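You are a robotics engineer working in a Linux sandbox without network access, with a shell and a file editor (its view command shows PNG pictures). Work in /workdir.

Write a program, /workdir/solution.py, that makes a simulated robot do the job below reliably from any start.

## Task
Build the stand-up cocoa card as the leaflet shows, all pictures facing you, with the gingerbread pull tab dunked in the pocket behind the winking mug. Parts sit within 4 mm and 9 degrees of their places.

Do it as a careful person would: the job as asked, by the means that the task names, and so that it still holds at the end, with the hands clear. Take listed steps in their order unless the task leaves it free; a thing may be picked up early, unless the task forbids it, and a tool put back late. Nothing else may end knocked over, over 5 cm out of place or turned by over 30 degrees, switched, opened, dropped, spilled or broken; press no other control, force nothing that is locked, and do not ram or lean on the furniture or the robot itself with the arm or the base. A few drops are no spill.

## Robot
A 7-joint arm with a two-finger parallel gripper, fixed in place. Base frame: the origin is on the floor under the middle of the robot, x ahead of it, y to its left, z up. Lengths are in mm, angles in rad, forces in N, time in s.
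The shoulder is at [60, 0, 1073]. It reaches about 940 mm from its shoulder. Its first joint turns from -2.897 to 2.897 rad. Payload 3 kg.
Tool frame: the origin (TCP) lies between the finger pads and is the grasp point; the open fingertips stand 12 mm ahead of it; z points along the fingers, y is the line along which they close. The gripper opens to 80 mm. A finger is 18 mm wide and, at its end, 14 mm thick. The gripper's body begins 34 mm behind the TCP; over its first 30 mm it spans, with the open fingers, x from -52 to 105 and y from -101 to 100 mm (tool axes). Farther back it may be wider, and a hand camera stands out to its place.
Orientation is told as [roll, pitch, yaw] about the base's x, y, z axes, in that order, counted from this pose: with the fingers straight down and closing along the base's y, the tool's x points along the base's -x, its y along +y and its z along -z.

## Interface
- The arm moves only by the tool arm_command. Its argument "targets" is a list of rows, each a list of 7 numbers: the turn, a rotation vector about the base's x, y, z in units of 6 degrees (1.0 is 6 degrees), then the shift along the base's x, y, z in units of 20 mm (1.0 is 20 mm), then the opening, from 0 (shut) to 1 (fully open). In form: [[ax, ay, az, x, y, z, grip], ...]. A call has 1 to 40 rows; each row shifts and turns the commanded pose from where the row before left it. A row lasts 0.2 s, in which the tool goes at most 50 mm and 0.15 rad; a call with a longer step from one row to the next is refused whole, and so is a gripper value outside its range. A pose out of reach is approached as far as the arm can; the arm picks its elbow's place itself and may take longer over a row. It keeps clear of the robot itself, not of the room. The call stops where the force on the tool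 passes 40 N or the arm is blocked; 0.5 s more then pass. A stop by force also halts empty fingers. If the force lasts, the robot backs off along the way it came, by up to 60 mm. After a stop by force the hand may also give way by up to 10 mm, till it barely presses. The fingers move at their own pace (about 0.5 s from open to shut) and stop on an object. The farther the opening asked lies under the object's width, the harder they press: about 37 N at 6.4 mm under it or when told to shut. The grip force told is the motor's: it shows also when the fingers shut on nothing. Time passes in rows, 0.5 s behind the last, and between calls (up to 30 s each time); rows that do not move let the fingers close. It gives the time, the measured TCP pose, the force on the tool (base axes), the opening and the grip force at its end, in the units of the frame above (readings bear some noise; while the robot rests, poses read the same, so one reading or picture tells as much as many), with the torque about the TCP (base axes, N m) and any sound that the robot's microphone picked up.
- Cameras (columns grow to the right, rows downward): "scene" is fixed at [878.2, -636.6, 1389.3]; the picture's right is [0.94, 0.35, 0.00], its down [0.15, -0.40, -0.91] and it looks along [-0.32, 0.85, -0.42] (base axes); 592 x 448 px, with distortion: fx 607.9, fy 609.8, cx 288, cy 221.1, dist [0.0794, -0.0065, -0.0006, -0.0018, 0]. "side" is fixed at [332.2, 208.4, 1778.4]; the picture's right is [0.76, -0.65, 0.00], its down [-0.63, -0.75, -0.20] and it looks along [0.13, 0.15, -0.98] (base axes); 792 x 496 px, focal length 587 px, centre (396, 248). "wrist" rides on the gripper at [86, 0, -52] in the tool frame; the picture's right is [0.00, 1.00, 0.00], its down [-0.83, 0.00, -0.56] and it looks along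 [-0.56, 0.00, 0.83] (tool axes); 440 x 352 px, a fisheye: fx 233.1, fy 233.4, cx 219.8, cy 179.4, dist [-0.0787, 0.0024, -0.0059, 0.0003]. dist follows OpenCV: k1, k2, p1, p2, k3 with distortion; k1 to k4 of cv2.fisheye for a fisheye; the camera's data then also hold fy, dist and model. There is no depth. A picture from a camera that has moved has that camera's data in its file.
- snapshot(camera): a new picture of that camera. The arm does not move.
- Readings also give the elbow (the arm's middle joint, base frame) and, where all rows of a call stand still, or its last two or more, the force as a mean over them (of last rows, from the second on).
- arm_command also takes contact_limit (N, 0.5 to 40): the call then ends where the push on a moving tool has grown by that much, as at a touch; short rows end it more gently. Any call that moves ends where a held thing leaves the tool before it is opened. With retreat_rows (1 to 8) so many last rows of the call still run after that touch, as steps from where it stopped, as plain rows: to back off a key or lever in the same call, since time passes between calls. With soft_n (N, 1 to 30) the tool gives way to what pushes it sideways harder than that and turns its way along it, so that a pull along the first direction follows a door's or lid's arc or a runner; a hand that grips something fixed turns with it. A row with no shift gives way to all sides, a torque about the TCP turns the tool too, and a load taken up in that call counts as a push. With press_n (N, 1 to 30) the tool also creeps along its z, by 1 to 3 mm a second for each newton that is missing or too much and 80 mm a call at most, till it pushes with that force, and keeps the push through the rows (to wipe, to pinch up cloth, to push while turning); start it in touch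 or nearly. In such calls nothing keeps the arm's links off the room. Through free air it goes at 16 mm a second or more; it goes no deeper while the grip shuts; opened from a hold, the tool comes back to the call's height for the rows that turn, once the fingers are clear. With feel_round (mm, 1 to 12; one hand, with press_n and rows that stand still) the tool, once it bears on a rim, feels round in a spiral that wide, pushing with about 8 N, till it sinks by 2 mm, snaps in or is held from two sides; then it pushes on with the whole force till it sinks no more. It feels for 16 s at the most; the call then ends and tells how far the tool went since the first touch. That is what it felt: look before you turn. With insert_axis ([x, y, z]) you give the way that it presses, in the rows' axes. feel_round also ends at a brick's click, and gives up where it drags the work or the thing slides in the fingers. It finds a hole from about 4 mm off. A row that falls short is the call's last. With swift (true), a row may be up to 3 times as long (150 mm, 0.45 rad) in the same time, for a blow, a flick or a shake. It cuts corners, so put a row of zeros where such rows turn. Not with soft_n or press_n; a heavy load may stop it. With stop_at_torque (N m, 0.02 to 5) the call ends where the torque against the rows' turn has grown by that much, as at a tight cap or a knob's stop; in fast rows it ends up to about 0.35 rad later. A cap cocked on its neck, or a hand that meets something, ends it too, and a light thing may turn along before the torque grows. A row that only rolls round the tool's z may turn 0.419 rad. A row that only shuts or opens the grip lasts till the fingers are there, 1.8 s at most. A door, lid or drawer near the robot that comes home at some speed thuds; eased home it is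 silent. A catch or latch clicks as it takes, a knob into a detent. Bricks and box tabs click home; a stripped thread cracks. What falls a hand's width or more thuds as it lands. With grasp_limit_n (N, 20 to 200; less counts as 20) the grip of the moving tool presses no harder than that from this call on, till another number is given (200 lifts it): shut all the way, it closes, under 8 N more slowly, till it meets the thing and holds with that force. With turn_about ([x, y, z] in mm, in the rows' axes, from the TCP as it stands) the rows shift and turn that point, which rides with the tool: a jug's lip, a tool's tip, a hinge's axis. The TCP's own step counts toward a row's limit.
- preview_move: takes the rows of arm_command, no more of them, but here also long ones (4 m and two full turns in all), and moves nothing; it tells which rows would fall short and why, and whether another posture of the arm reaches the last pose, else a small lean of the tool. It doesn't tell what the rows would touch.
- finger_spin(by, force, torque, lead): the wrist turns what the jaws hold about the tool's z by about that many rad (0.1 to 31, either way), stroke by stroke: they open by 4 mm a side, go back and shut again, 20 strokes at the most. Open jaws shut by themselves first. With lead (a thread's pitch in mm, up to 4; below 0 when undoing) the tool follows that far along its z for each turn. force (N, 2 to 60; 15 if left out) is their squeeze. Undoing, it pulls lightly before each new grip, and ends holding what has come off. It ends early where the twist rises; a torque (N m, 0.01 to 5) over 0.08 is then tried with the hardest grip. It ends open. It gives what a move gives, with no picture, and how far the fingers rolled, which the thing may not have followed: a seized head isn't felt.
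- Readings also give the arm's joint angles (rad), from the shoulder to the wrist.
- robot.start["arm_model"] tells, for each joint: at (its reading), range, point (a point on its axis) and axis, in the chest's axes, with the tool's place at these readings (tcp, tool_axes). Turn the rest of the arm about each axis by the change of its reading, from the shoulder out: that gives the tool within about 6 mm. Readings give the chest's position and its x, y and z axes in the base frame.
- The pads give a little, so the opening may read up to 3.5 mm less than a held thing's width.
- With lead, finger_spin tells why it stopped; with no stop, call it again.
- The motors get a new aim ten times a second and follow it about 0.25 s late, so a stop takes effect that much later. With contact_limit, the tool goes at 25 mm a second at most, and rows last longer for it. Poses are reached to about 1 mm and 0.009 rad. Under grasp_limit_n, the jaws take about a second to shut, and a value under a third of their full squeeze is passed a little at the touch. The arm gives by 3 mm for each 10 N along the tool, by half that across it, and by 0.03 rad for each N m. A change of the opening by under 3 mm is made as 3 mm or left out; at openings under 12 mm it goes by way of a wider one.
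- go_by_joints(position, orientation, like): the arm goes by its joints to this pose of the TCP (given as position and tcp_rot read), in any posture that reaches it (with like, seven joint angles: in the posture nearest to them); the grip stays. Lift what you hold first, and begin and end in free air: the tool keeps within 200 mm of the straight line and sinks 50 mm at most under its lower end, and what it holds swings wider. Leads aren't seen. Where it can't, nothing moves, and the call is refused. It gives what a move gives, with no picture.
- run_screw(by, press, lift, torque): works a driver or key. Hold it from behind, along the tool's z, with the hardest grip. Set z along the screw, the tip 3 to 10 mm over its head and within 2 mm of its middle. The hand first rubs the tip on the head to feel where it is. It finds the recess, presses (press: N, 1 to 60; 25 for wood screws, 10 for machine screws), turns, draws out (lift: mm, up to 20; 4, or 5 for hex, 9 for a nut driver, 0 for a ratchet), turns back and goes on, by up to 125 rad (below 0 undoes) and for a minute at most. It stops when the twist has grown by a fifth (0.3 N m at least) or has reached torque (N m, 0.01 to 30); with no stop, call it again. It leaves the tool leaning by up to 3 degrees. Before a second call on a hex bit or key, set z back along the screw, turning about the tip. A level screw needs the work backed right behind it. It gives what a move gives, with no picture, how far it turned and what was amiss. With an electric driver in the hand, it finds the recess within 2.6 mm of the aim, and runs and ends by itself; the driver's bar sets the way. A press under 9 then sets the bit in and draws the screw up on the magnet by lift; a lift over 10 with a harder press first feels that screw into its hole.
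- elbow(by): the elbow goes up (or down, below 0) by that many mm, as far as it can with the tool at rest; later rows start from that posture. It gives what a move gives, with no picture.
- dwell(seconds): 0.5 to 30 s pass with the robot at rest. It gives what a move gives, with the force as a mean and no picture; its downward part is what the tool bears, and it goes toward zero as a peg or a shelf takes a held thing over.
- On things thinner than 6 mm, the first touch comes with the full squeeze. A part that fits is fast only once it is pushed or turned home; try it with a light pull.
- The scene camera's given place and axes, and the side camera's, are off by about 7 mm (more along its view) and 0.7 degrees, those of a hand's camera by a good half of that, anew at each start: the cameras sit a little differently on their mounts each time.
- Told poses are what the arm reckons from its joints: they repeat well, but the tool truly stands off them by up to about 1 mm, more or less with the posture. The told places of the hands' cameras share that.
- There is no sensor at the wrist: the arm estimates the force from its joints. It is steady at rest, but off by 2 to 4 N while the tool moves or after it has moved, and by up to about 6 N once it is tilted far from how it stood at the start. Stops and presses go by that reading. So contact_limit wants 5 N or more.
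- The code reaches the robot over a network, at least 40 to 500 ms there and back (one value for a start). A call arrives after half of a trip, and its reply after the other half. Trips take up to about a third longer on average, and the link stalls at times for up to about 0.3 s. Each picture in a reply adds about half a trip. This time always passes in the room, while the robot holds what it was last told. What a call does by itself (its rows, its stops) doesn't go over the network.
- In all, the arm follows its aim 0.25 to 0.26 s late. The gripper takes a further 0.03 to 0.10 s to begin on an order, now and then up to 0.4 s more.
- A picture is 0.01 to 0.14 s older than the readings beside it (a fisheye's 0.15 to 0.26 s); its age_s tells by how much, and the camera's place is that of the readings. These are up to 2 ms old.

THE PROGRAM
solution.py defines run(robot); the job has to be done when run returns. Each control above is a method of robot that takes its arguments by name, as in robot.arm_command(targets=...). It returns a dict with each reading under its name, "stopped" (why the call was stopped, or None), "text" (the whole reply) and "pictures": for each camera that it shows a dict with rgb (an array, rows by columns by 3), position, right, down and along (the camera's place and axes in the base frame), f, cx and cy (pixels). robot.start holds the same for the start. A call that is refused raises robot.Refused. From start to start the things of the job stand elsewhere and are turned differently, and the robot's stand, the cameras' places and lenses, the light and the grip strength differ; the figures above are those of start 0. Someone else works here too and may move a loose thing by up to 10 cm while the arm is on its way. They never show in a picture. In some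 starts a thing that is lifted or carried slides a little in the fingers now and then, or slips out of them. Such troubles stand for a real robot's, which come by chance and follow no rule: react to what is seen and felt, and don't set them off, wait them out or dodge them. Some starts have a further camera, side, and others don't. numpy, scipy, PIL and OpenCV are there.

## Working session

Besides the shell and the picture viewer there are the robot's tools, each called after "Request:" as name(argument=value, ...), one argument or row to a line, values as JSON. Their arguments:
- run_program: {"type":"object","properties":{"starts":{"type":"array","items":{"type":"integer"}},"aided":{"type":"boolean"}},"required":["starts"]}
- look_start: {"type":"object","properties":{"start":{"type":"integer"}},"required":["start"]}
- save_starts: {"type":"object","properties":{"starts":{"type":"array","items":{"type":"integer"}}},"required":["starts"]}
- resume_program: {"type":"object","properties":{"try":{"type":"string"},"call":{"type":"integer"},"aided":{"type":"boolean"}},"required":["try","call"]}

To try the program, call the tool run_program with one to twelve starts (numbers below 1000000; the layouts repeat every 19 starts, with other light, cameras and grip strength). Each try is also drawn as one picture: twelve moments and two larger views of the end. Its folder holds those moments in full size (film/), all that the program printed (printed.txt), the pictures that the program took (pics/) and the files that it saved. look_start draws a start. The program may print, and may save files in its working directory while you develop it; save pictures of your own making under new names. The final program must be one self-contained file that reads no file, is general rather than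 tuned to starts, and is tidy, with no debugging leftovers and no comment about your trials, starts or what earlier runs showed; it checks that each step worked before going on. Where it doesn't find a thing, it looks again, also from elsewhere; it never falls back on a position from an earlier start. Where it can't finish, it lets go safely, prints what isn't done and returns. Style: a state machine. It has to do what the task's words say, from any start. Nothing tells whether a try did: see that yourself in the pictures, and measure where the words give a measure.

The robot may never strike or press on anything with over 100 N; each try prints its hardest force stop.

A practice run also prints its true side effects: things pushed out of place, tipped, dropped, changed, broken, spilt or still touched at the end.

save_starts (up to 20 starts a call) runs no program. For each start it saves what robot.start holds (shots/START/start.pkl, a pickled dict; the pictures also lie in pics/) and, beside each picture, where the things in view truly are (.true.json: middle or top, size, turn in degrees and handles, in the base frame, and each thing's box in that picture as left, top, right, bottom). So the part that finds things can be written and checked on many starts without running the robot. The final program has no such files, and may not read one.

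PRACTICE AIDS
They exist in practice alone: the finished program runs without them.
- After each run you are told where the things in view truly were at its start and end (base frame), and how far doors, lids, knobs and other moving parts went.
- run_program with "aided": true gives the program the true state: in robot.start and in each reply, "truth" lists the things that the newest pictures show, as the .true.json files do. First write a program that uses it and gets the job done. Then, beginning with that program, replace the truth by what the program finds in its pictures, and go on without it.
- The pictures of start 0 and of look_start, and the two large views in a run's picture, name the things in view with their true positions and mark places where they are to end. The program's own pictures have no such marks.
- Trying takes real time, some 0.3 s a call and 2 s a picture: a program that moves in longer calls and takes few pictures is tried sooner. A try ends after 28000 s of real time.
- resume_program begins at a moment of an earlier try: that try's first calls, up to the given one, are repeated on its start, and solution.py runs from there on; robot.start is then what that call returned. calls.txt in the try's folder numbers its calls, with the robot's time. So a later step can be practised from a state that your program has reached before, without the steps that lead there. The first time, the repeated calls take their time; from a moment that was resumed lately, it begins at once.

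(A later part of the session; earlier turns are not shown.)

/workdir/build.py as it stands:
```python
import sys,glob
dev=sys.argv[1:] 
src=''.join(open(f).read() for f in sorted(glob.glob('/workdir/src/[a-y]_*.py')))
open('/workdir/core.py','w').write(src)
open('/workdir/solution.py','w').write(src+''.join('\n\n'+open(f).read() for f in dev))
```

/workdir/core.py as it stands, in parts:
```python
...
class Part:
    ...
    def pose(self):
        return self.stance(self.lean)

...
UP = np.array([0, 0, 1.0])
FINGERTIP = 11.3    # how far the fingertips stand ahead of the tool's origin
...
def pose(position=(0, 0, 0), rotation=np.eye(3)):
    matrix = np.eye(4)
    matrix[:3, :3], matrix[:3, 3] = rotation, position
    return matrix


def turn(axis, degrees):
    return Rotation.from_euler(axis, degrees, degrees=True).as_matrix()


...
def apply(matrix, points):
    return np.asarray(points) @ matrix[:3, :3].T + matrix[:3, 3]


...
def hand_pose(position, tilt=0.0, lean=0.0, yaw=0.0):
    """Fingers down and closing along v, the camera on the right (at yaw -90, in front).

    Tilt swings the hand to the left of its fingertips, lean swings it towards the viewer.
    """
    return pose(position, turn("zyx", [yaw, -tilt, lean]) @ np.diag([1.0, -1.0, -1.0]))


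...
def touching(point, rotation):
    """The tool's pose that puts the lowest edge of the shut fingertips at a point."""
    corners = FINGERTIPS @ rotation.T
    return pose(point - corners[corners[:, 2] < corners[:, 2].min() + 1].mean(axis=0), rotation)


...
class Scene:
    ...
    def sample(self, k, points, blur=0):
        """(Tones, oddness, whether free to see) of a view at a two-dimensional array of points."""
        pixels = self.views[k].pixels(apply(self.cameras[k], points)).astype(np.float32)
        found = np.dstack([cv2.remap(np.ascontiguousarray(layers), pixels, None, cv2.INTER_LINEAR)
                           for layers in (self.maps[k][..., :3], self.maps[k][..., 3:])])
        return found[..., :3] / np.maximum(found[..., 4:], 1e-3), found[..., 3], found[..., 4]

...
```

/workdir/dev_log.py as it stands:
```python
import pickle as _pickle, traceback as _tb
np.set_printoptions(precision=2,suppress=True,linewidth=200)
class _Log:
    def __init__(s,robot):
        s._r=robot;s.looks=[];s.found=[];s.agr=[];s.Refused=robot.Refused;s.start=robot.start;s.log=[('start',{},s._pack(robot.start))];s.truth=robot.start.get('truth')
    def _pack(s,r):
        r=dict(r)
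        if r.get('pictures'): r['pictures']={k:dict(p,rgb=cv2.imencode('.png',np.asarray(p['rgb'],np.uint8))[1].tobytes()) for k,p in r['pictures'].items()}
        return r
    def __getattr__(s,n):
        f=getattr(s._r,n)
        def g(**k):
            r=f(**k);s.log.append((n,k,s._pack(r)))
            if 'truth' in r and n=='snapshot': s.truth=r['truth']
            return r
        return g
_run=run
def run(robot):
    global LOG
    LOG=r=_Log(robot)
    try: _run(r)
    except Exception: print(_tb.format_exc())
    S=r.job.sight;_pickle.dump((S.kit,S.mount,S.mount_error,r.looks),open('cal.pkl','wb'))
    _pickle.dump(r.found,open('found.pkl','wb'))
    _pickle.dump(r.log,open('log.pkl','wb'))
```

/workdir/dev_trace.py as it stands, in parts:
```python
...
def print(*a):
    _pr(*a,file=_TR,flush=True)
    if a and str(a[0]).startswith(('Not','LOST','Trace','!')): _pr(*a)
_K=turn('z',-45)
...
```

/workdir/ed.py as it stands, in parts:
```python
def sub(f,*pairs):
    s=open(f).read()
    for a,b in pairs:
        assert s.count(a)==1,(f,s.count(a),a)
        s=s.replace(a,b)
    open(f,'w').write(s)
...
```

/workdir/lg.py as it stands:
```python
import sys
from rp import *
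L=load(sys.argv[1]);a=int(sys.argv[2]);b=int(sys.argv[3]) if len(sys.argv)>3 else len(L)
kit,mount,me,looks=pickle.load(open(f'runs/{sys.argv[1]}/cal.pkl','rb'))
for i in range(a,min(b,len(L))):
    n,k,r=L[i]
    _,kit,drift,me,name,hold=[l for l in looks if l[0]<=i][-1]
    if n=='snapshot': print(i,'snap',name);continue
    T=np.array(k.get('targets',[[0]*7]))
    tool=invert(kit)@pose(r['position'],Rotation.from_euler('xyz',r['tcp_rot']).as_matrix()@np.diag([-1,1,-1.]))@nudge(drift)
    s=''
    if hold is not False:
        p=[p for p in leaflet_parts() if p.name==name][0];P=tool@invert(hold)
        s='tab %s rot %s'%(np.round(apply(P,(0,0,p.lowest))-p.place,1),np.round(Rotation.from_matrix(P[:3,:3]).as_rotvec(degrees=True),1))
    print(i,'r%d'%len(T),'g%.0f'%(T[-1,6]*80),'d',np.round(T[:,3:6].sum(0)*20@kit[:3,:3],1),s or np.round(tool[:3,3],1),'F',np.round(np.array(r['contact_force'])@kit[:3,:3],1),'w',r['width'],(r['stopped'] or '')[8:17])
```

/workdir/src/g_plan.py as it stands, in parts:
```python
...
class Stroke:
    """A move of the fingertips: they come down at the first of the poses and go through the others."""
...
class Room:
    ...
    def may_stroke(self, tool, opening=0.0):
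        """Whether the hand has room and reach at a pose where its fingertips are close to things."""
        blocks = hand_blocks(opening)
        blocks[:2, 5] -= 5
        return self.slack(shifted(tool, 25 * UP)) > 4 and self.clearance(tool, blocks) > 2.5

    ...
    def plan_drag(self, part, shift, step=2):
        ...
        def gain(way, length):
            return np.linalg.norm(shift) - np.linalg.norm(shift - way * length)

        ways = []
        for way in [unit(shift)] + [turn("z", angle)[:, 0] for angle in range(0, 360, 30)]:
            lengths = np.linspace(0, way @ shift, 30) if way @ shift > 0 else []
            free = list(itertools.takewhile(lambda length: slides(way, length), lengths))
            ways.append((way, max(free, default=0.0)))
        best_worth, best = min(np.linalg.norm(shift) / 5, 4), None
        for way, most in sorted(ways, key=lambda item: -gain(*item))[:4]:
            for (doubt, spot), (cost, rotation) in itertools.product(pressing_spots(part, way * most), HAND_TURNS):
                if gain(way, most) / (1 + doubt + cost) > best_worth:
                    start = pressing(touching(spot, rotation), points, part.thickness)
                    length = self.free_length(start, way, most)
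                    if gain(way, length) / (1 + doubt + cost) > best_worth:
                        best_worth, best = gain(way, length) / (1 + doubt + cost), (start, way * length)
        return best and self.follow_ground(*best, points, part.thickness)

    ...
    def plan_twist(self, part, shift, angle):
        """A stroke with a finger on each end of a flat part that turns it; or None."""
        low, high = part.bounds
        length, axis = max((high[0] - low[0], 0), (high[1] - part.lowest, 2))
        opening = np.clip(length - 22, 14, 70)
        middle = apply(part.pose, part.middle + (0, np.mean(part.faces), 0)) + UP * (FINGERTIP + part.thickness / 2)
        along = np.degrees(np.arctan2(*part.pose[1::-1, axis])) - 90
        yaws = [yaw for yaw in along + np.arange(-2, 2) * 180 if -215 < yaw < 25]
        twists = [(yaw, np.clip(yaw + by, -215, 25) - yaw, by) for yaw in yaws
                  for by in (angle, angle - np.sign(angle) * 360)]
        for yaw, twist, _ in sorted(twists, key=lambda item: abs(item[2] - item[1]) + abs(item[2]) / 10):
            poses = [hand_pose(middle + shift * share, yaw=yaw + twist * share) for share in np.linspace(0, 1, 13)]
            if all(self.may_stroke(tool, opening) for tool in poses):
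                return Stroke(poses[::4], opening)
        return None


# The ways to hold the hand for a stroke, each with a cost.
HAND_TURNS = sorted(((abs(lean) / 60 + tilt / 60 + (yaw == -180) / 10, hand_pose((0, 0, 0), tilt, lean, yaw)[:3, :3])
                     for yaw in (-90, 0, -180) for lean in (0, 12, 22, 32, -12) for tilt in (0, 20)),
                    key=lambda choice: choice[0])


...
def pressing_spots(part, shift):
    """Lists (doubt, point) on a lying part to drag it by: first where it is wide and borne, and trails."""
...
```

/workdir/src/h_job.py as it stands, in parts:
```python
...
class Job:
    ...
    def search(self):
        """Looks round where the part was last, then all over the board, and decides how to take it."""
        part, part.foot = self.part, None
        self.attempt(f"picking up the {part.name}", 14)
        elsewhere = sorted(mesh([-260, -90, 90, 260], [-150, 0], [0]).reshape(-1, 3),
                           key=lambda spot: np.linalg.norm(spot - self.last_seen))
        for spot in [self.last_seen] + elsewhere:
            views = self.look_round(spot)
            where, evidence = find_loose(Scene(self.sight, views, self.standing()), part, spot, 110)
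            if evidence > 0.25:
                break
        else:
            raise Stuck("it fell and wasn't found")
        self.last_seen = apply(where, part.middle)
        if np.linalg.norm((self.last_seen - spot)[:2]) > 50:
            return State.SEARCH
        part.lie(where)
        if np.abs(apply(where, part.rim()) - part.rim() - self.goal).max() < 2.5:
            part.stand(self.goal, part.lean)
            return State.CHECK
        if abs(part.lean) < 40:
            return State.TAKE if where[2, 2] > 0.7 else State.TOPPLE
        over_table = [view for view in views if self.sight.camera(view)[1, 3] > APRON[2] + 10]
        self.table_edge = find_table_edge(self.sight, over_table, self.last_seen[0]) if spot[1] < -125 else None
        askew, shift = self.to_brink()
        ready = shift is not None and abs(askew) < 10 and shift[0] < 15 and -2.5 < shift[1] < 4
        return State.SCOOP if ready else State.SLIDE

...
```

Request:
run_program(
  starts=[2,10,6,8],
  aided=true,
)

```text
start 2: the program ran to its end; ended at 1014 s after 429 calls; force stops 7, the hardest at 44 N; side effects: none; picture: runs/029_start2/film.png
truly, at the start (base frame, mm): gingerbread man cutout middle [728.0, 134.0, 764.0], turned -45.0 degrees; tree biscuit cutout middle [701.0, 254.0, 767.0], turned -45.0 degrees; gingerbread girl cutout middle [654.0, 209.0, 766.0], turned -45.0 degrees; candy cane cutout middle [808.0, 147.0, 773.0], turned -45.0 degrees; snowflake cup cutout middle [382.0, 481.0, 770.0], turned -45.0 degrees; marshmallow cup cutout middle [289.0, 573.0, 770.0], turned -45.0 degrees; candy cane cutout middle [689.0, 174.0, 773.0], turned -45.0 degrees; cream topped mug cutout middle [447.0, 529.0, 777.0], turned -45.0 degrees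; dotted mug cutout middle [340.0, 636.0, 773.0], turned -45.0 degrees; winking mug cutout middle [398.0, 584.0, 773.0], turned -45.0 degrees; speech bubble cutout middle [774.0, 180.0, 784.0], turned -45.0 degrees; gingerbread pull tab middle [735.0, 216.0, 784.0], turned -45.0 degrees; snowflake backdrop middle [468.0, 652.0, 795.0], turned -45.0 degrees; folded greeting banner middle [810.0, 272.0, 773.0], turned -45.0 degrees
truly, at the end (base frame, mm): gingerbread man cutout middle [728.0, 134.0, 764.0], turned -45.0 degrees; tree biscuit cutout middle [538.0, 366.0, 742.0], turned -94.0 degrees; gingerbread girl cutout middle [654.0, 209.0, 766.0], turned -45.0 degrees; candy cane cutout middle [808.0, 147.0, 773.0], turned -45.0 degrees; snowflake cup cutout middle [382.0, 481.0, 770.0], turned -45.0 degrees; marshmallow cup cutout middle [289.0, 573.0, 770.0], turned -45.0 degrees; candy cane cutout middle [689.0, 174.0, 773.0], turned -45.0 degrees; cream topped mug cutout middle [447.0, 529.0, 777.0], turned -45.0 degrees; dotted mug cutout middle [340.0, 636.0, 773.0], turned -45.0 degrees; winking mug cutout middle [398.0, 584.0, 773.0], turned -45.0 degrees; speech bubble cutout middle [774.0, 180.0, 784.0], turned -45.0 degrees; gingerbread pull tab middle [734.0, 215.0, 784.0], turned -45.0 degrees; snowflake backdrop middle [473.0, 657.0, 795.0], turned -45.0 degrees; folded greeting banner middle [810.0, 272.0, 773.0], turned -45.0 degrees; green project board middle [601.0, 417.0, 755.0], turned -45.0 degrees; stepped card base middle [629.0, 446.0, 762.0], turned -45.0 degrees
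.   64.]
! stopped #77 stopped in row 14: the force on the tool changed by as much as was asked; the commanded po
! stopped #78 stopped in row 21: the force on the tool changed by as much as was asked; the commanded po
! stopped #106 stopped in row 10: the force on the tool changed by as much as was asked; the commanded po
! pre3 3 ['ed_by_', 'ed_by_', 'ed_by_'] None F 0.1..8.6 [ 6. -1.] [-4.  2.] [ 15. -14.]
! pre0.6 0 [] None F 0.7..3.4 [ 5. -1.] [22.  3.] [-8.  1.]
! stopped #168 stopped in row 18: the force on the tool changed by as much as was asked; the commanded po
! stopped #182 stopped in row 9: the force on the tool changed by as much as was asked; the commanded pos
! stopped #184 stopped in row 15: the force on the tool passed its limit at 40 N (the readings are from a
! stopped #197 stopped in row 16: the force on the tool changed by as much as was asked; the commanded po
! stopped #199 stopped in row 9: the force on the tool passed its limit at 44 N (the readings are from af
! pre1.5 5 ['ed_by_', 'd_by_a', 'd_its_', 'ed_by_', '_its_l'] ('2', '44') F 0.7..6.2 [-5. -5.] [-1.  0.] [-4. -3.]
! stopped #212 stopped in row 24: the force on the tool passed its limit at 40 N (the readings are from a
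! stopped #226 stopped in row 28: the force on the tool passed its limit at 40 N (the readings are from a
! stopped #241 stopped in row 25: the force on the tool changed by as much as was asked; the commanded po
! stopped #242 stopped in row 15: the force on the tool changed by as much as was asked; the commanded po
! slow 4 ['d_its_', 'd_its_', 'ed_by_', 'ed_by_'] ('4', '44') F -1.3..5.7 [-33.   2.] [-16. -17.] [1. 3.]
! lean15 0 [] ('4', '44') F 2.3..6.2 [0. 2.] [2. 1.] [-3.  1.]
! press4 0 [] ('4', '44') F 1.2..5.4 [-14.   7.] [-19.   2.] [-14.  -2.]
! stopped #364 stopped in row 11: the force on the tool passed its limit at 40 N (the readings are from a
! press2 1 ['d_its_'] ('5', '44') F -0.4..4.6 [-5.  2.] [-5. -0.] [-27.  12.]
! stopped #393 stopped in row 4: the force on the tool passed its limit at 40 N (the readings are from af
! stopped #406 stopped in row 7: the force on the tool passed its limit at 40 N (the readings are from af
! stopped #423 stopped in row 3: the force on the tool changed by as much as was asked; the commanded pos
! stopped #424 stopped in row 16: the force on the tool changed by as much as was asked; the commanded po
! fast 4 ['_its_l', '_its_l', 'd_by_a', 'ed_by_'] ('7', '44') F -0.1..9.4 [-26.   9.] [-0.  4.] [-12.   2.]

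start 10: the program ran to its end; ended at 1023 s after 424 calls; force stops 12, the hardest at 40 N; side effects: none; picture: runs/029_start10/film.png
truly, at the start (base frame, mm): gingerbread man cutout middle [622.0, 99.0, 764.0], turned -45.0 degrees; tree biscuit cutout middle [595.0, 218.0, 767.0], turned -45.0 degrees; gingerbread girl cutout middle [548.0, 173.0, 766.0], turned -45.0 degrees; candy cane cutout middle [702.0, 111.0, 773.0], turned -45.0 degrees; snowflake cup cutout middle [275.0, 446.0, 770.0], turned -45.0 degrees; marshmallow cup cutout middle [183.0, 538.0, 770.0], turned -45.0 degrees; candy cane cutout middle [583.0, 138.0, 773.0], turned -45.0 degrees; cream topped mug cutout middle [340.0, 494.0, 777.0], turned -45.0 degrees; dotted mug cutout middle [234.0, 600.0, 773.0], turned -45.0 degrees; winking mug cutout middle [292.0, 549.0, 773.0], turned -45.0 degrees; speech bubble cutout middle [668.0, 145.0, 784.0], turned -45.0 degrees; gingerbread pull tab middle [629.0, 181.0, 784.0], turned -45.0 degrees; snowflake backdrop middle [362.0, 617.0, 795.0], turned -45.0 degrees; folded greeting banner middle [704.0, 237.0, 773.0], turned -45.0 degrees
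truly, at the end (base frame, mm): gingerbread man cutout middle [622.0, 99.0, 764.0], turned -45.0 degrees; tree biscuit cutout middle [595.0, 218.0, 767.0], turned -45.0 degrees; gingerbread girl cutout middle [548.0, 173.0, 766.0], turned -45.0 degrees; candy cane cutout middle [702.0, 111.0, 773.0], turned -45.0 degrees; snowflake cup cutout middle [430.0, 320.0, 742.0], turned -85.0 degrees; marshmallow cup cutout middle [183.0, 538.0, 770.0], turned -45.0 degrees; candy cane cutout middle [583.0, 138.0, 773.0], turned -45.0 degrees; cream topped mug cutout middle [341.0, 494.0, 777.0], turned -45.0 degrees; dotted mug cutout middle [234.0, 600.0, 773.0], turned -45.0 degrees; winking mug cutout middle [292.0, 549.0, 773.0], turned -45.0 degrees; speech bubble cutout middle [668.0, 145.0, 784.0], turned -45.0 degrees; gingerbread pull tab middle [628.0, 180.0, 784.0], turned -45.0 degrees; snowflake backdrop middle [364.0, 619.0, 795.0], turned -45.0 degrees; folded greeting banner middle [704.0, 237.0, 773.0], turned -45.0 degrees; green project board middle [495.0, 382.0, 755.0], turned -45.0 degrees; stepped card base middle [523.0, 410.0, 762.0], turned -45.0 degrees
topped in row 7: the force on the tool changed by as much as was asked; the commanded pos
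! stopped #192 stopped in row 2: the force on the tool passed its limit at 40 N (the readings are from af
! pre1.5 4 ['ed_by_', 'd_by_a', 'd_by_a', '_its_l'] ('3', '40') F 1.4..8.2 [-2.  2.] [-9.  5.] [-36.   6.]
! stopped #206 stopped in row 15: the force on the tool changed by as much as was asked; the commanded po
! stopped #207 stopped in row 5: the force on the tool passed its limit at 40 N (the readings are from af
! stopped #221 stopped in row 13: the force on the tool changed by as much as was asked; the commanded po
! stopped #222 stopped in row 6: the force on the tool passed its limit at 40 N (the readings are from af
! stopped #237 stopped in row 5: the force on the tool passed its limit at 40 N (the readings are from af
! fast 5 ['ed_by_', '_its_l', 'ed_by_', '_its_l', '_its_l'] ('6', '40') F 0.9..8.4 [-36.   4.] [-30.  -5.] [-35.   2.]
! stopped #252 stopped in row 9: the force on the tool passed its limit at 40 N (the readings are from af
! stopped #267 stopped in row 4: the force on the tool passed its limit at 40 N (the readings are from af
! stopped #282 stopped in row 5: the force on the tool passed its limit at 40 N (the readings are from af
! press2 3 ['_its_l', '_its_l', '_its_l'] ('9', '40') F 0.9..4.8 [-73.  28.] [-66.  25.] [-52.  28.]
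! stopped #296 stopped in row 36: the force on the tool passed its limit at 40 N (the readings are from a
! stopped #312 stopped in row 21: the force on the tool changed by as much as was asked; the commanded po
! stopped #326 stopped in row 34: the force on the tool changed by as much as was asked; the commanded po
! stopped #327 stopped in row 39: the force on the tool changed by as much as was asked; the commanded po
! stopped #328 stopped in row 23: the force on the tool changed by as much as was asked; the commanded po
! slow 5 ['d_its_', 'ed_by_', 'ed_by_', 'ed_by_', 'ed_by_'] ('11', '40') F 0.0..8.0 [-29. -16.] [-12.   1.] [-9.  9.]
! stopped #358 stopped in row 8: the force on the tool changed by as much as was asked; the commanded pos
! stopped #359 stopped in row 15: the force on the tool changed by as much as was asked; the commanded po
! stopped #372 stopped in row 5: the force on the tool passed its limit at 40 N (the readings are from af
! pre3 3 ['d_by_a', 'ed_by_', '_its_l'] ('12', '40') F 0.7..10.9 [-2. -2.] [-0.  3.] [16. -7.]
! pre0.6 0 [] ('12', '40') F 2.7..5.7 [-5. -2.] [-7. -3.] [-4. -5.]

start 6: the program ran to its end; ended at 1010 s after 425 calls; force stops 7, the hardest at 40 N; side effects: none; picture: runs/029_start6/film.png
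truly, at the start (base frame, mm): gingerbread man cutout middle [658.0, 134.0, 764.0], turned -45.0 degrees; tree biscuit cutout middle [630.0, 254.0, 767.0], turned -45.0 degrees; gingerbread girl cutout middle [583.0, 209.0, 766.0], turned -45.0 degrees; candy cane cutout middle [737.0, 147.0, 773.0], turned -45.0 degrees; snowflake cup cutout middle [311.0, 481.0, 770.0], turned -45.0 degrees; marshmallow cup cutout middle [219.0, 573.0, 770.0], turned -45.0 degrees; candy cane cutout middle [618.0, 174.0, 773.0], turned -45.0 degrees; cream topped mug cutout middle [376.0, 529.0, 777.0], turned -45.0 degrees; dotted mug cutout middle [270.0, 636.0, 773.0], turned -45.0 degrees; winking mug cutout middle [327.0, 584.0, 773.0], turned -45.0 degrees; speech bubble cutout middle [704.0, 180.0, 784.0], turned -45.0 degrees; gingerbread pull tab middle [665.0, 216.0, 784.0], turned -45.0 degrees; snowflake backdrop middle [397.0, 652.0, 795.0], turned -45.0 degrees; folded greeting banner middle [739.0, 272.0, 773.0], turned -45.0 degrees; green project board middle [530.0, 417.0, 755.0], turned -45.0 degrees; stepped card base middle [559.0, 445.0, 762.0], turned -45.0 degrees
truly, at the end (base frame, mm): gingerbread man cutout middle [658.0, 134.0, 764.0], turned -45.0 degrees; tree biscuit cutout middle [630.0, 254.0, 767.0], turned -45.0 degrees; gingerbread girl cutout middle [477.0, 357.0, 742.0], turned -72.0 degrees; candy cane cutout middle [737.0, 147.0, 773.0], turned -45.0 degrees; snowflake cup cutout middle [311.0, 481.0, 770.0], turned -45.0 degrees; marshmallow cup cutout middle [219.0, 573.0, 770.0], turned -45.0 degrees; candy cane cutout middle [618.0, 174.0, 773.0], turned -45.0 degrees; cream topped mug cutout middle [376.0, 529.0, 777.0], turned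 -45.0 degrees; dotted mug cutout middle [270.0, 636.0, 773.0], turned -45.0 degrees; winking mug cutout middle [327.0, 584.0, 773.0], turned -45.0 degrees; speech bubble cutout middle [704.0, 180.0, 784.0], turned -45.0 degrees; gingerbread pull tab middle [664.0, 215.0, 784.0], turned -45.0 degrees; snowflake backdrop middle [400.0, 654.0, 795.0], turned -45.0 degrees; folded greeting banner middle [739.0, 272.0, 773.0], turned -45.0 degrees; green project board middle [530.0, 417.0, 755.0], turned -45.0 degrees; stepped card base middle [559.0, 446.0, 762.0], turned -45.0 degrees
ings are from a
! press4 1 ['d_its_'] ('3', '40') F 0.3..6.2 [-6.  4.] [-12.   3.] [-9. -2.]
! stopped #209 stopped in row 9: the force on the tool passed its limit at 40 N (the readings are from af
! stopped #223 stopped in row 26: the force on the tool changed by as much as was asked; the commanded po
! stopped #224 stopped in row 16: the force on the tool changed by as much as was asked; the commanded po
! stopped #225 stopped in row 10: the force on the tool changed by as much as was asked; the commanded po
! stopped #239 stopped in row 4: the force on the tool changed by as much as was asked; the commanded pos
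! stopped #240 stopped in row 24: the force on the tool changed by as much as was asked; the commanded po
! pre3 6 ['_its_l', 'ed_by_', 'ed_by_', 'ed_by_', 'd_by_a', 'ed_by_'] ('4', '40') F 0.6..8.9 [-23.  -8.] [ 0. -5.] [3. 2.]
! stopped #285 stopped in row 13: the force on the tool passed its limit at 40 N (the readings are from a
! pre0.6 1 ['d_its_'] ('5', '40') F -0.8..4.5 [12. -2.] [ 1. -5.] [-2.  9.]
! stopped #314 stopped in row 4: the force on the tool passed its limit at 40 N (the readings are from af
! stopped #329 stopped in row 8: the force on the tool changed by as much as was asked; the commanded pos
! fast 2 ['_its_l', 'd_by_a'] ('6', '40') F -0.5..9.2 [ 4. -2.] [-27.  -4.] [-1. -8.]
! stopped #344 stopped in row 6: the force on the tool changed by as much as was asked; the commanded pos
! stopped #359 stopped in row 9: the force on the tool changed by as much as was asked; the commanded pos
! stopped #360 stopped in row 34: the force on the tool passed its limit at 40 N (the readings are from a
! pre1.5 3 ['d_by_a', 'd_by_a', 'd_its_'] ('7', '40') F 1.1..7.8 [ 4. -2.] [14.  3.] [ 7. -3.]
! stopped #389 stopped in row 3: the force on the tool changed by as much as was asked; the commanded pos
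! stopped #390 stopped in row 28: the force on the tool changed by as much as was asked; the commanded po
! stopped #403 stopped in row 23: the force on the tool changed by as much as was asked; the commanded po
! stopped #404 stopped in row 17: the force on the tool changed by as much as was asked; the commanded po
! stopped #406 stopped in row 27: the force on the tool changed by as much as was asked; the commanded po
! stopped #419 stopped in row 30: the force on the tool changed by as much as was asked; the commanded po
! slow 6 ['d_by_a', 'ed_by_', 'ed_by_', 'ed_by_', 'ed_by_', 'ed_by_'] ('7', '40') F 4.1..9.2 [-8.  1.] [0. 4.] [0. 2.]

start 8: the program ran to its end; ended at 1032 s after 425 calls; force stops 17, the hardest at 41 N; side effects: none; picture: runs/029_start8/film.png
truly, at the start (base frame, mm): gingerbread man cutout middle [658.0, 64.0, 764.0], turned -45.0 degrees; tree biscuit cutout middle [630.0, 183.0, 767.0], turned -45.0 degrees; gingerbread girl cutout middle [583.0, 138.0, 766.0], turned -45.0 degrees; candy cane cutout middle [737.0, 76.0, 773.0], turned -45.0 degrees; snowflake cup cutout middle [311.0, 410.0, 770.0], turned -45.0 degrees; marshmallow cup cutout middle [219.0, 503.0, 770.0], turned -45.0 degrees; candy cane cutout middle [618.0, 103.0, 773.0], turned -45.0 degrees; cream topped mug cutout middle [376.0, 459.0, 777.0], turned -45.0 degrees; dotted mug cutout middle [270.0, 565.0, 773.0], turned -45.0 degrees; winking mug cutout middle [327.0, 513.0, 773.0], turned -45.0 degrees; speech bubble cutout middle [704.0, 110.0, 784.0], turned -45.0 degrees; gingerbread pull tab middle [665.0, 146.0, 784.0], turned -45.0 degrees; snowflake backdrop middle [397.0, 581.0, 795.0], turned -45.0 degrees; folded greeting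 banner middle [739.0, 202.0, 773.0], turned -45.0 degrees; green project board middle [530.0, 346.0, 755.0], turned -45.0 degrees; stepped card base middle [559.0, 375.0, 762.0], turned -45.0 degrees
truly, at the end (base frame, mm): gingerbread man cutout middle [479.0, 282.0, 742.0], turned 23.0 degrees; tree biscuit cutout middle [630.0, 183.0, 767.0], turned -45.0 degrees; gingerbread girl cutout middle [583.0, 138.0, 766.0], turned -45.0 degrees; candy cane cutout middle [737.0, 76.0, 773.0], turned -45.0 degrees; snowflake cup cutout middle [311.0, 411.0, 770.0], turned -45.0 degrees; marshmallow cup cutout middle [219.0, 503.0, 770.0], turned -45.0 degrees; candy cane cutout middle [618.0, 103.0, 773.0], turned -45.0 degrees; cream topped mug cutout middle [376.0, 459.0, 777.0], turned -45.0 degrees; dotted mug cutout middle [270.0, 565.0, 773.0], turned -45.0 degrees; winking mug cutout middle [327.0, 513.0, 773.0], turned -45.0 degrees; speech bubble cutout middle [704.0, 110.0, 784.0], turned -45.0 degrees; gingerbread pull tab middle [664.0, 145.0, 784.0], turned -45.0 degrees; snowflake backdrop middle [400.0, 584.0, 795.0], turned -45.0 degrees; folded greeting banner middle [739.0, 202.0, 773.0], turned -45.0 degrees; green project board middle [530.0, 347.0, 755.0], turned -45.0 degrees; stepped card base middle [559.0, 375.0, 762.0], turned -45.0 degrees
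force on the tool passed its limit at 40 N (the readings are from a
! stopped #240 stopped in row 28: the force on the tool changed by as much as was asked; the commanded po
! lean15 4 ['d_by_a', 'd_by_a', 'd_its_', 'ed_by_'] ('8', '41') F 1.7..8.7 [1. 0.] [24. 16.] [11.  3.]
! stopped #268 stopped in row 15: the force on the tool passed its limit at 40 N (the readings are from a
! stopped #269 stopped in row 16: the force on the tool changed by as much as was asked; the commanded po
! stopped #270 stopped in row 13: the force on the tool passed its limit at 41 N (the readings are from a
! stopped #283 stopped in row 26: the force on the tool changed by as much as was asked; the commanded po
! stopped #284 stopped in row 16: the force on the tool changed by as much as was asked; the commanded po
! pre1.5 5 ['d_its_', 'ed_by_', 'd_its_', 'ed_by_', 'ed_by_'] ('10', '41') F 3.0..11.1 [9. 1.] [18. -5.] [10.  0.]
! stopped #298 stopped in row 23: the force on the tool changed by as much as was asked; the commanded po
! stopped #300 stopped in row 31: the force on the tool passed its limit at 40 N (the readings are from a
! stopped #301 stopped in row 33: the force on the tool passed its limit at 40 N (the readings are from a
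! stopped #313 stopped in row 12: the force on the tool changed by as much as was asked; the commanded po
! stopped #315 stopped in row 14: the force on the tool passed its limit at 40 N (the readings are from a
! stopped #328 stopped in row 30: the force on the tool passed its limit at 40 N (the readings are from a
! slow 6 ['ed_by_', 'd_its_', 'd_its_', 'ed_by_', 'd_its_', 'd_its_'] ('14', '41') F -0.4..9.4 [13.  7.] [ 4. 12.] [-17. -18.]
! stopped #344 stopped in row 8: the force on the tool passed its limit at 40 N (the readings are from af
! press4 1 ['_its_l'] ('15', '41') F 0.7..5.5 [1. 4.] [-15.  -5.] [0. 1.]
! stopped #389 stopped in row 4: the force on the tool passed its limit at 40 N (the readings are from af
! stopped #404 stopped in row 12: the force on the tool changed by as much as was asked; the commanded po
! stopped #405 stopped in row 27: the force on the tool changed by as much as was asked; the commanded po
! stopped #417 stopped in row 3: the force on the tool changed by as much as was asked; the commanded pos
! stopped #422 stopped in row 2: the force on the tool passed its limit at 40 N (the readings are from af
! pre3 4 ['_its_l', 'ed_by_', 'ed_by_', 'd_by_a'] ('17', '41') F 1.4..12.8 [-17.  -6.] [ 3. -1.] [6. 1.]
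```

```bash
cd /workdir && grep -h '^! [plsf][a-z]*[0-9. ]' runs/029_*/trace.txt | grep -v stopped | python3 -c "
import sys,re
for l in sorted(sys.stdin):
    print(l.split()[1],'stops',l.split()[2],'hard',len(re.findall('its',l)),l[l.index(' F '):].strip())"; python3 lg.py 029_start10 248 256;python3 lg.py 029_start10 263 271; python3 lg.py 029_start2 306 314
```

```text
fast stops 2 hard 1 F -0.5..9.2 [ 4. -2.] [-27.  -4.] [-1. -8.]
fast stops 4 hard 2 F -0.1..9.4 [-26.   9.] [-0.  4.] [-12.   2.]
fast stops 4 hard 3 F 0.2..9.7 [2. 4.] [ 24. -27.] [ 15. -29.]
fast stops 5 hard 3 F 0.9..8.4 [-36.   4.] [-30.  -5.] [-35.   2.]
lean15 stops 0 hard 0 F 3.9..12.7 [-1.  1.] [ 2. -0.] [-15.   2.]
lean15 stops 0 hard 0 F 2.3..6.2 [0. 2.] [2. 1.] [-3.  1.]
lean15 stops 1 hard 0 F 1.8..6.9 [-1.  1.] [-1.  1.] [1. 2.]
lean15 stops 4 hard 1 F 1.7..8.7 [1. 0.] [24. 16.] [11.  3.]
pre0.6 stops 0 hard 0 F 2.7..5.7 [-5. -2.] [-7. -3.] [-4. -5.]
pre0.6 stops 0 hard 0 F 0.7..3.4 [ 5. -1.] [22.  3.] [-8.  1.]
pre0.6 stops 1 hard 1 F -0.8..4.5 [12. -2.] [ 1. -5.] [-2.  9.]
pre0.6 stops 3 hard 2 F 0.2..6.2 [4. 3.] [-22.   5.] [ 3. -3.]
pre1.5 stops 3 hard 1 F 1.1..7.8 [ 4. -2.] [14.  3.] [ 7. -3.]
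pre1.5 stops 4 hard 1 F 1.4..8.2 [-2.  2.] [-9.  5.] [-36.   6.]
pre1.5 stops 5 hard 2 F 3.0..11.1 [9. 1.] [18. -5.] [10.  0.]
pre1.5 stops 5 hard 2 F 0.7..6.2 [-5. -5.] [-1.  0.] [-4. -3.]
pre3 stops 3 hard 1 F 0.7..10.9 [-2. -2.] [-0.  3.] [16. -7.]
pre3 stops 3 hard 0 F 0.1..8.6 [ 6. -1.] [-4.  2.] [ 15. -14.]
pre3 stops 4 hard 1 F 1.4..12.8 [-17.  -6.] [ 3. -1.] [6. 1.]
pre3 stops 6 hard 1 F 0.6..8.9 [-23.  -8.] [ 0. -5.] [3. 2.]
press2 stops 1 hard 1 F -0.5..4.4 [-59. -33.] [-66. -22.] [-64. -23.]
press2 stops 1 hard 1 F -0.4..4.6 [-5.  2.] [-5. -0.] [-27.  12.]
press2 stops 2 hard 2 F -0.4..3.3 [  1. -30.] [-52. -35.] [-54. -34.]
press2 stops 3 hard 3 F 0.9..4.8 [-73.  28.] [-66.  25.] [-52.  28.]
press4 stops 0 hard 0 F 1.2..5.4 [-14.   7.] [-19.   2.] [-14.  -2.]
press4 stops 1 hard 1 F 0.7..5.5 [1. 4.] [-15.  -5.] [0. 1.]
press4 stops 1 hard 1 F 0.3..6.2 [-6.  4.] [-12.   3.] [-9. -2.]
press4 stops 2 hard 2 F 0.4..5.4 [-14.  -7.] [-18.  -6.] [-12.  -1.]
slow stops 4 hard 2 F -1.3..5.7 [-33.   2.] [-16. -17.] [1. 3.]
slow stops 5 hard 1 F 0.0..8.0 [-29. -16.] [-12.   1.] [-9.  9.]
slow stops 6 hard 0 F 4.1..9.2 [-8.  1.] [0. 4.] [0. 2.]
slow stops 6 hard 4 F -0.4..9.4 [13.  7.] [ 4. 12.] [-17. -18.]
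248 r9 g0 d [  0.   0. -18.] [ -36.1 -121.2   14.8] F [ 0.4 -0.2  2.8] w 0.0 in row 7:
249 r1 g0 d [ 1.1 -0.6 -0. ] [ -35.2 -121.    14.9] F [0.4 0.8 1.6] w 0.0 
250 r31 g0 d [ 74.9 -18.2  -0. ] [  40.1 -139.6   12.5] F [0.1 0.5 1.7] w 0.0 
251 r32 g0 d [-80.   0.  -0.] [ -41.6 -139.2   12.5] F [1.7 0.8 1.6] w 0.0 
252 r16 g0 d [ 0. 40. -0.] [ -41.  -120.1   12.7] F [-0.1  1.3  1.7] w 0.0 in row 9:
253 r34 g0 d [81.  20.1 -0. ] [  40.1 -101.3   12.6] F [-2.7 -2.1  4.8] w 0.0 
254 r19 g0 d [-40. -25.  -0.] [   0.3 -125.6   12.5] F [0.4 0.4 1.6] w 0.0 
255 r4 g0 d [ 0.  0. 20.] [   0.1 -124.7   32. ] F [1.1 1.  0.9] w 0.0 
263 r9 g0 d [  0.   0. -18.] [-71.5 -98.1  14.8] F [ 0.8 -0.2  1.5] w 0.0 in row 7:
264 r1 g0 d [-0.9 -0.4 -0. ] [-72.9 -98.6  15.1] F [ 0.5 -0.5  1.5] w 0.0 
265 r40 g0 d [112.4 -41.6  -0. ] [  39.  -138.4   12.8] F [-0.8  0.9  4. ] w 0.0 
266 r32 g0 d [-80.   0.  -0.] [ -41.  -138.1   12.6] F [1.1 0.4 1.4] w 0.0 
267 r16 g0 d [ 0. 40. -0.] [ -41.5 -132.8   12.3] F [0.8 0.8 0.9] w 0.0 in row 4:
268 r36 g0 d [81.5 32.7 -0. ] [  39.4 -102.7   12.4] F [-2.6 -1.9  4.3] w 0.0 
269 r19 g0 d [-40. -25.  -0.] [  -0.3 -126.2   12.4] F [0.8 0.4 1.2] w 0.0 
270 r4 g0 d [ 0.  0. 20.] [  -0.1 -126.    32.3] F [0.9 0.2 0.6] w 0.0 
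306 r4 g0 d [-0. -0. 20.] [   0.  -124.4   33.5] F [ 1.2  0.6 -3.1] w 0.0 
307 r3 g0 d [ 0.  -0.  55.2] [   0.5 -123.6   88.9] F [ 0.6 -2.  -1.2] w 0.0 
308 r2 g0 d [1.  1.5 0. ] [   0.9 -122.7   88.7] F [ 1.3 -1.   0.2] w 0.0 
309 snap tree biscuit
310 r2 g0 d [-14.4   6.8   0. ] [ -12.8 -115.7   88.7] F [ 0.6  0.3 -0.5] w 0.0 
311 snap tree biscuit
312 r2 g0 d [ 0.  0. -0.] [ -12.8 -115.8   88.7] F [ 0.4  0.3 -0.4] w 0.0 
313 r3 g0 d [  0.    0.  -66.2] [ -13.1 -115.9   22.4] F [ 0.2  1.8 -1.2] w 0.0 
```

```bash
cd /workdir && cat ed.py && python3 - <<'E'
from ed import *
sub('src/g_plan.py',
("""            for (doubt, spot), (cost, rotation) in itertools.product(pressing_spots(part, way * most), HAND_TURNS):
""","""            for (doubt, spot), (cost, rotation) in itertools.product(pressing_spots(part, way * most), turns):
"""),
("""        best_worth, best = min(np.linalg.norm(shift) / 5, 4), None
""","""        turns = sorted(((cost + unsteadiness(rotation, part.pose[:3, 1]), rotation) for cost, rotation in HAND_TURNS),
                       key=lambda choice: choice[0])
        best_worth, best = min(np.linalg.norm(shift) / 8, 3), None
"""),
("""        middle = apply(part.pose, part.middle + (0, np.mean(part.faces), 0)) + UP * (FINGERTIP + part.thickness / 2)
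""","""        middle = apply(part.pose, part.middle + (0, np.mean(part.faces), 0)) + UP * part.thickness / 2
"""),
("""            poses = [hand_pose(middle + shift * share, yaw=yaw + twist * share) for share in np.linspace(0, 1, 13)]
            if all(self.may_stroke(tool, opening) for tool in poses):
                return Stroke(poses[::4], opening)
""","""            for tilt in (13, -13, 0):
                rotation = hand_pose((0, 0, 0), tilt)[:3, :3]
                poses = [touching(middle + shift * share, turn("z", yaw + twist * share) @ rotation)
                         for share in np.linspace(0, 1, 13)]
                if all(self.may_stroke(tool, opening) for tool in poses):
                    return Stroke(poses[::2], opening)
"""),
("""HAND_TURNS = sorted(((abs(lean) / 60 + tilt / 60 + (yaw == -180) / 10, hand_pose((0, 0, 0), tilt, lean, yaw)[:3, :3])
                     for yaw in (-90, 0, -180) for lean in (0, 12, 22, 32, -12) for tilt in (0, 20)),
                    key=lambda choice: choice[0])
""","""HAND_TURNS = sorted((((abs(lean - 2) + abs(tilt - 1)) / 100 + abs(yaw + 80) / 1000,
                      hand_pose((0, 0, 0), tilt, lean, yaw)[:3, :3])
                     for yaw in (-90, 0, -180) for lean in (0, 15, 24, 33, -15) for tilt in (0, 15, -15)),
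                    key=lambda choice: choice[0])


def unsteadiness(rotation, normal):
    \"\"\"The cost of pressing on a face other than by the pads' edge; flat fingertips slip and chatter.\"\"\"
    pitch, roll, _ = np.abs(normal @ rotation)
    return 3 * max(0.25 - pitch, 0) + roll
"""))
sub('dev_trace.py',("if a and str(a[0]).startswith(('Not','LOST','Trace','!')): _pr(*a)","if a and str(a[0]).startswith(('Not','Trace')): _pr(*a)"))
E
cat t25.py; cat > dev_cfg.py <<'E'
SEED=1;ONBASE=0.15;EARLY=False;PICK=lambda r:r.sample(range(4,12),4)
E
python3 build.py dev_trace.py dev_log.py dev_cfg.py dev_drop.py; time python3 t25.py | cut -c1-150
```

```text
def sub(f,*pairs):
    s=open(f).read()
    for a,b in pairs:
        assert s.count(a)==1,(f,s.count(a),a)
        s=s.replace(a,b)
    open(f,'w').write(s)
def between(f,start,end,new):
    s=open(f).read();i=s.index(start);j=s.index(end,i) if end else len(s)
    open(f,'w').write(s[:i]+new+s[j:])
from rp import *
C=pickle.load(open('cases.pkl','rb'));new={p.name:p for p in leaflet_parts()}
import os
P_=pickle.load(open('poses.pkl','rb')) if os.path.exists('poses.pkl') else {}
class A(Arm):
    def __init__(s): s.shoulder=np.array([60,0,1073.])
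for k,c in enumerate(C):
    S=c['S'];p=c['part']
    for q in c['parts']: q.outline=new[q.name].outline
    others=[q for q in c['parts'] if q.foot is not None and q is not p]
    if k not in P_:
        us,zs=face_grid(p);p.face=(cv2.resize(p.face[0],(len(zs),len(us))),None)
        P_[k]=find_loose(Scene(S,c['views'],others),p,c['true'][0],40);pickle.dump(P_,open('poses.pkl','wb'))
    P,e=P_[k];p.lie(P);room=Room(A(),S.kit,others);t=time.time();m=apply(P,p.middle);out=''
    g=None
    if abs(p.lean)<40 and P[2,2]>0.7:
        g=room.plan_grip(p,np.array(p.place,float));out=g and 'TAKE %s lean %.0f'%(np.round(g.hold[:3,3]),g.take_lean)
    if g is None:
        s=room.plan_topple(p) if abs(p.lean)<40 else room.plan_drag(p,np.r_[CLEARING-m[:2],0])
        out=('TOPPLE ' if abs(p.lean)<40 else 'DRAG ')+(s and '%s by %s yaw %.0f z %s'%(np.round(s.poses[0][:3,3]),np.round(s.shift),hand_yaw(s.poses[0]),[round(t[2,3],1) for t in s.poses]) or 'NONE')
    print(k,p.name[:8],'%.2f'%e,np.round(m),'lean %.0f up'%p.lean,P[:2,2],out,'%.0fs'%(time.time()-t))
0 gingerbr 2.60 [ 67. -56.  13.] lean -62 up [0.01 0.88] DRAG [ 68. -50.  27.] by [-13. -20.   0.] yaw -90 z [np.float64(27.3), np.float64(27.3)] 0s
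1 left can 0.78 [ 264. -112.    8.] lean 30 up [-0.99 -0.02] TOPPLE NONE 0s
2 dotted m 0.91 [-18. -51.  25.] lean -34 up [0.01 0.56] TOPPLE NONE 19s
3 speech b 0.86 [ 179. -114.   12.] lean 3 up [-0.99  0.01] TOPPLE [ 152. -100.   34.] by [ -0. -19.   0.] yaw -90 z [np.float64(33.7), np.float64(33.
4 tree bis 2.98 [ -3. -63.  11.] lean -69 up [0.   0.93] DRAG [ -6. -51.  27.] by [  1. -20.   0.] yaw -90 z [np.float64(27.3), np.float64(27.3)] 0s
5 marshmal 0.84 [-286. -114.   26.] lean 0 up [ 0.02 -0.01] TAKE [ 1.  0. 38.] lean 0 0s
6 cream to 1.96 [-140.  -40.    9.] lean -75 up [-0.89  0.39] DRAG [-115.  -44.   30.] by [ 12. -21.  -4.] yaw -90 z [np.float64(30.1), np.float64(30.
7 pull tab 2.12 [ 48. -49.  18.] lean -63 up [-0.    0.89] DRAG [ 50. -14.  49.] by [ -8. -18.  -1.] yaw -8 z [np.float64(48.7), np.float64(48.7), np.
8 banner 2.12 [ 246. -109.    1.] lean -73 up [ 0.   -0.96] DRAG [ 294. -114.   18.] by [-246.    0.    0.] yaw -90 z [np.float64(18.3), np.float64(18
9 gingerbr 3.15 [ 68. -84.   2.] lean -87 up [0.01 1.  ] DRAG [ 69. -74.  15.] by [-68. -74.   0.] yaw -90 z [np.float64(15.2), np.float64(15.2)] 0s
10 left can 3.29 [ -99. -142.    2.] lean 88 up [ 0.01 -1.  ] DRAG [ -97. -118.   15.] by [ 99. -16.   0.] yaw -90 z [np.float64(15.2), np.float64(15.
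11 dotted m 1.77 [-241. -141.   14.] lean 87 up [ 0. -1.] DRAG [-256. -138.   28.] by [118.  -9.   0.] yaw -90 z [np.float64(28.2), np.float64(28.2)] 
12 speech b 0.48 [ 285. -115.   40.] lean 0 up [-0.01 -0.  ] TAKE [ 0.  0. 67.] lean 0 0s
13 gingerbr 3.57 [  -6. -133.    1.] lean 85 up [-0.01 -1.  ] DRAG [  -5. -121.   15.] by [  6. -25.   0.] yaw -90 z [np.float64(15.2), np.float64(15.
14 snowflak 0.74 [-169. -116.   25.] lean 1 up [-0.02 -0.01] TAKE [-0.  0. 38.] lean 1 0s
15 right ca 2.88 [ 97. -80.   6.] lean -81 up [-0.    0.99] DRAG [ 99. -59.  23.] by [-12. -10.  -0.] yaw -90 z [np.float64(23.0), np.float64(22.5), n
16 winking  2.59 [-59. -83.   6.] lean -82 up [0. 1.] DRAG [-48. -59.  22.] by [ 59. -75.   0.] yaw -90 z [np.float64(22.2), np.float64(22.2)] 0s
17 tree bis 0.84 [ 145. -112.   22.] lean 2 up [-0.01 -0.03] TAKE [-0.  0. 31.] lean 7 2s
18 marshmal 2.54 [ 17. -50.  16.] lean -89 up [-0.  1.] DRAG [ 32. -38.  29.] by [ -6. -35.  -5.] yaw -90 z [np.float64(29.2), np.float64(29.2), np.fl
19 cream to 2.18 [-97. -61.  13.] lean -71 up [0.15 0.94] DRAG [-110.  -43.   34.] by [ 25. -25.  -7.] yaw 6 z [np.float64(33.8), np.float64(32.9), np
20 pull tab 1.50 [ 51. -48.  19.] lean -61 up [-0.08  0.89] DRAG [ 45. -18.  49.] by [ -8. -18.  -2.] yaw 8 z [np.float64(48.7), np.float64(47.5), np.
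21 banner 2.66 [252. -23.   4.] lean -75 up [0.   0.97] DRAG [300. -26.  18.] by [-62. -33.   0.] yaw -90 z [np.float64(18.3), np.float64(18.3)] 0s
22 gingerbr 0.47 [ 166. -113.   20.] lean 1 up [ 0.01 -0.01] TAKE [-4.  0. 30.] lean 6 3s
23 snowflak 0.72 [-109. -117.   25.] lean 2 up [-0.04 -0.03] TAKE [-0.  0. 38.] lean 2 0s
24 right ca 0.70 [239. -97.  22.] lean 40 up [0.01 0.65] DRAG NONE 3s
25 winking  2.87 [-141.  -85.   12.] lean -77 up [-0.06  1.  ] DRAG [-167.  -75.   38.] by [18. -9. -2.] yaw -90 z [np.float64(37.6), np.float64(36.4)
real	0m33.409s
user	0m32.681s
sys	0m0.486s
```

```bash
cd /workdir && sed -i 's/picking up the {part.name}", 14/picking up the {part.name}", 24/' src/h_job.py && cat > dev_cfg.py <<'E'
SEED=1;ONBASE=0.15;EARLY=True;PICK=lambda r:r.sample(range(4,12),4)+[13]*(r.random()<0.5)
E
python3 build.py dev_trace.py dev_log.py dev_cfg.py dev_drop.py; cat > tr.sh <<'E'
#!/bin/bash
# tr.sh RUN : short trace
grep -v -e '^  #' -e '^END' -e '     lean' -e '     face' -e '   steady' -e '^\[' -e 'SEARCH -> SEARCH' runs/$1/trace.txt | sed -e 's/  */ /g' -e 's/\[ /[/g' -e 's/\. /  /g' -e 's/\.\]/]/g' -e 's/  */ /g' -e 's/ edge.*//' -e 's/it sank and.*//' -e 's/ face \[[^]]*\]//' -e 's/stopped in row [0-9]*: the force on the tool//' -e 's/ as much as was.*//' -e 's/(the readings.*//' | cut -c1-130
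E
chmod +x tr.sh
```

```text
(no output)
```

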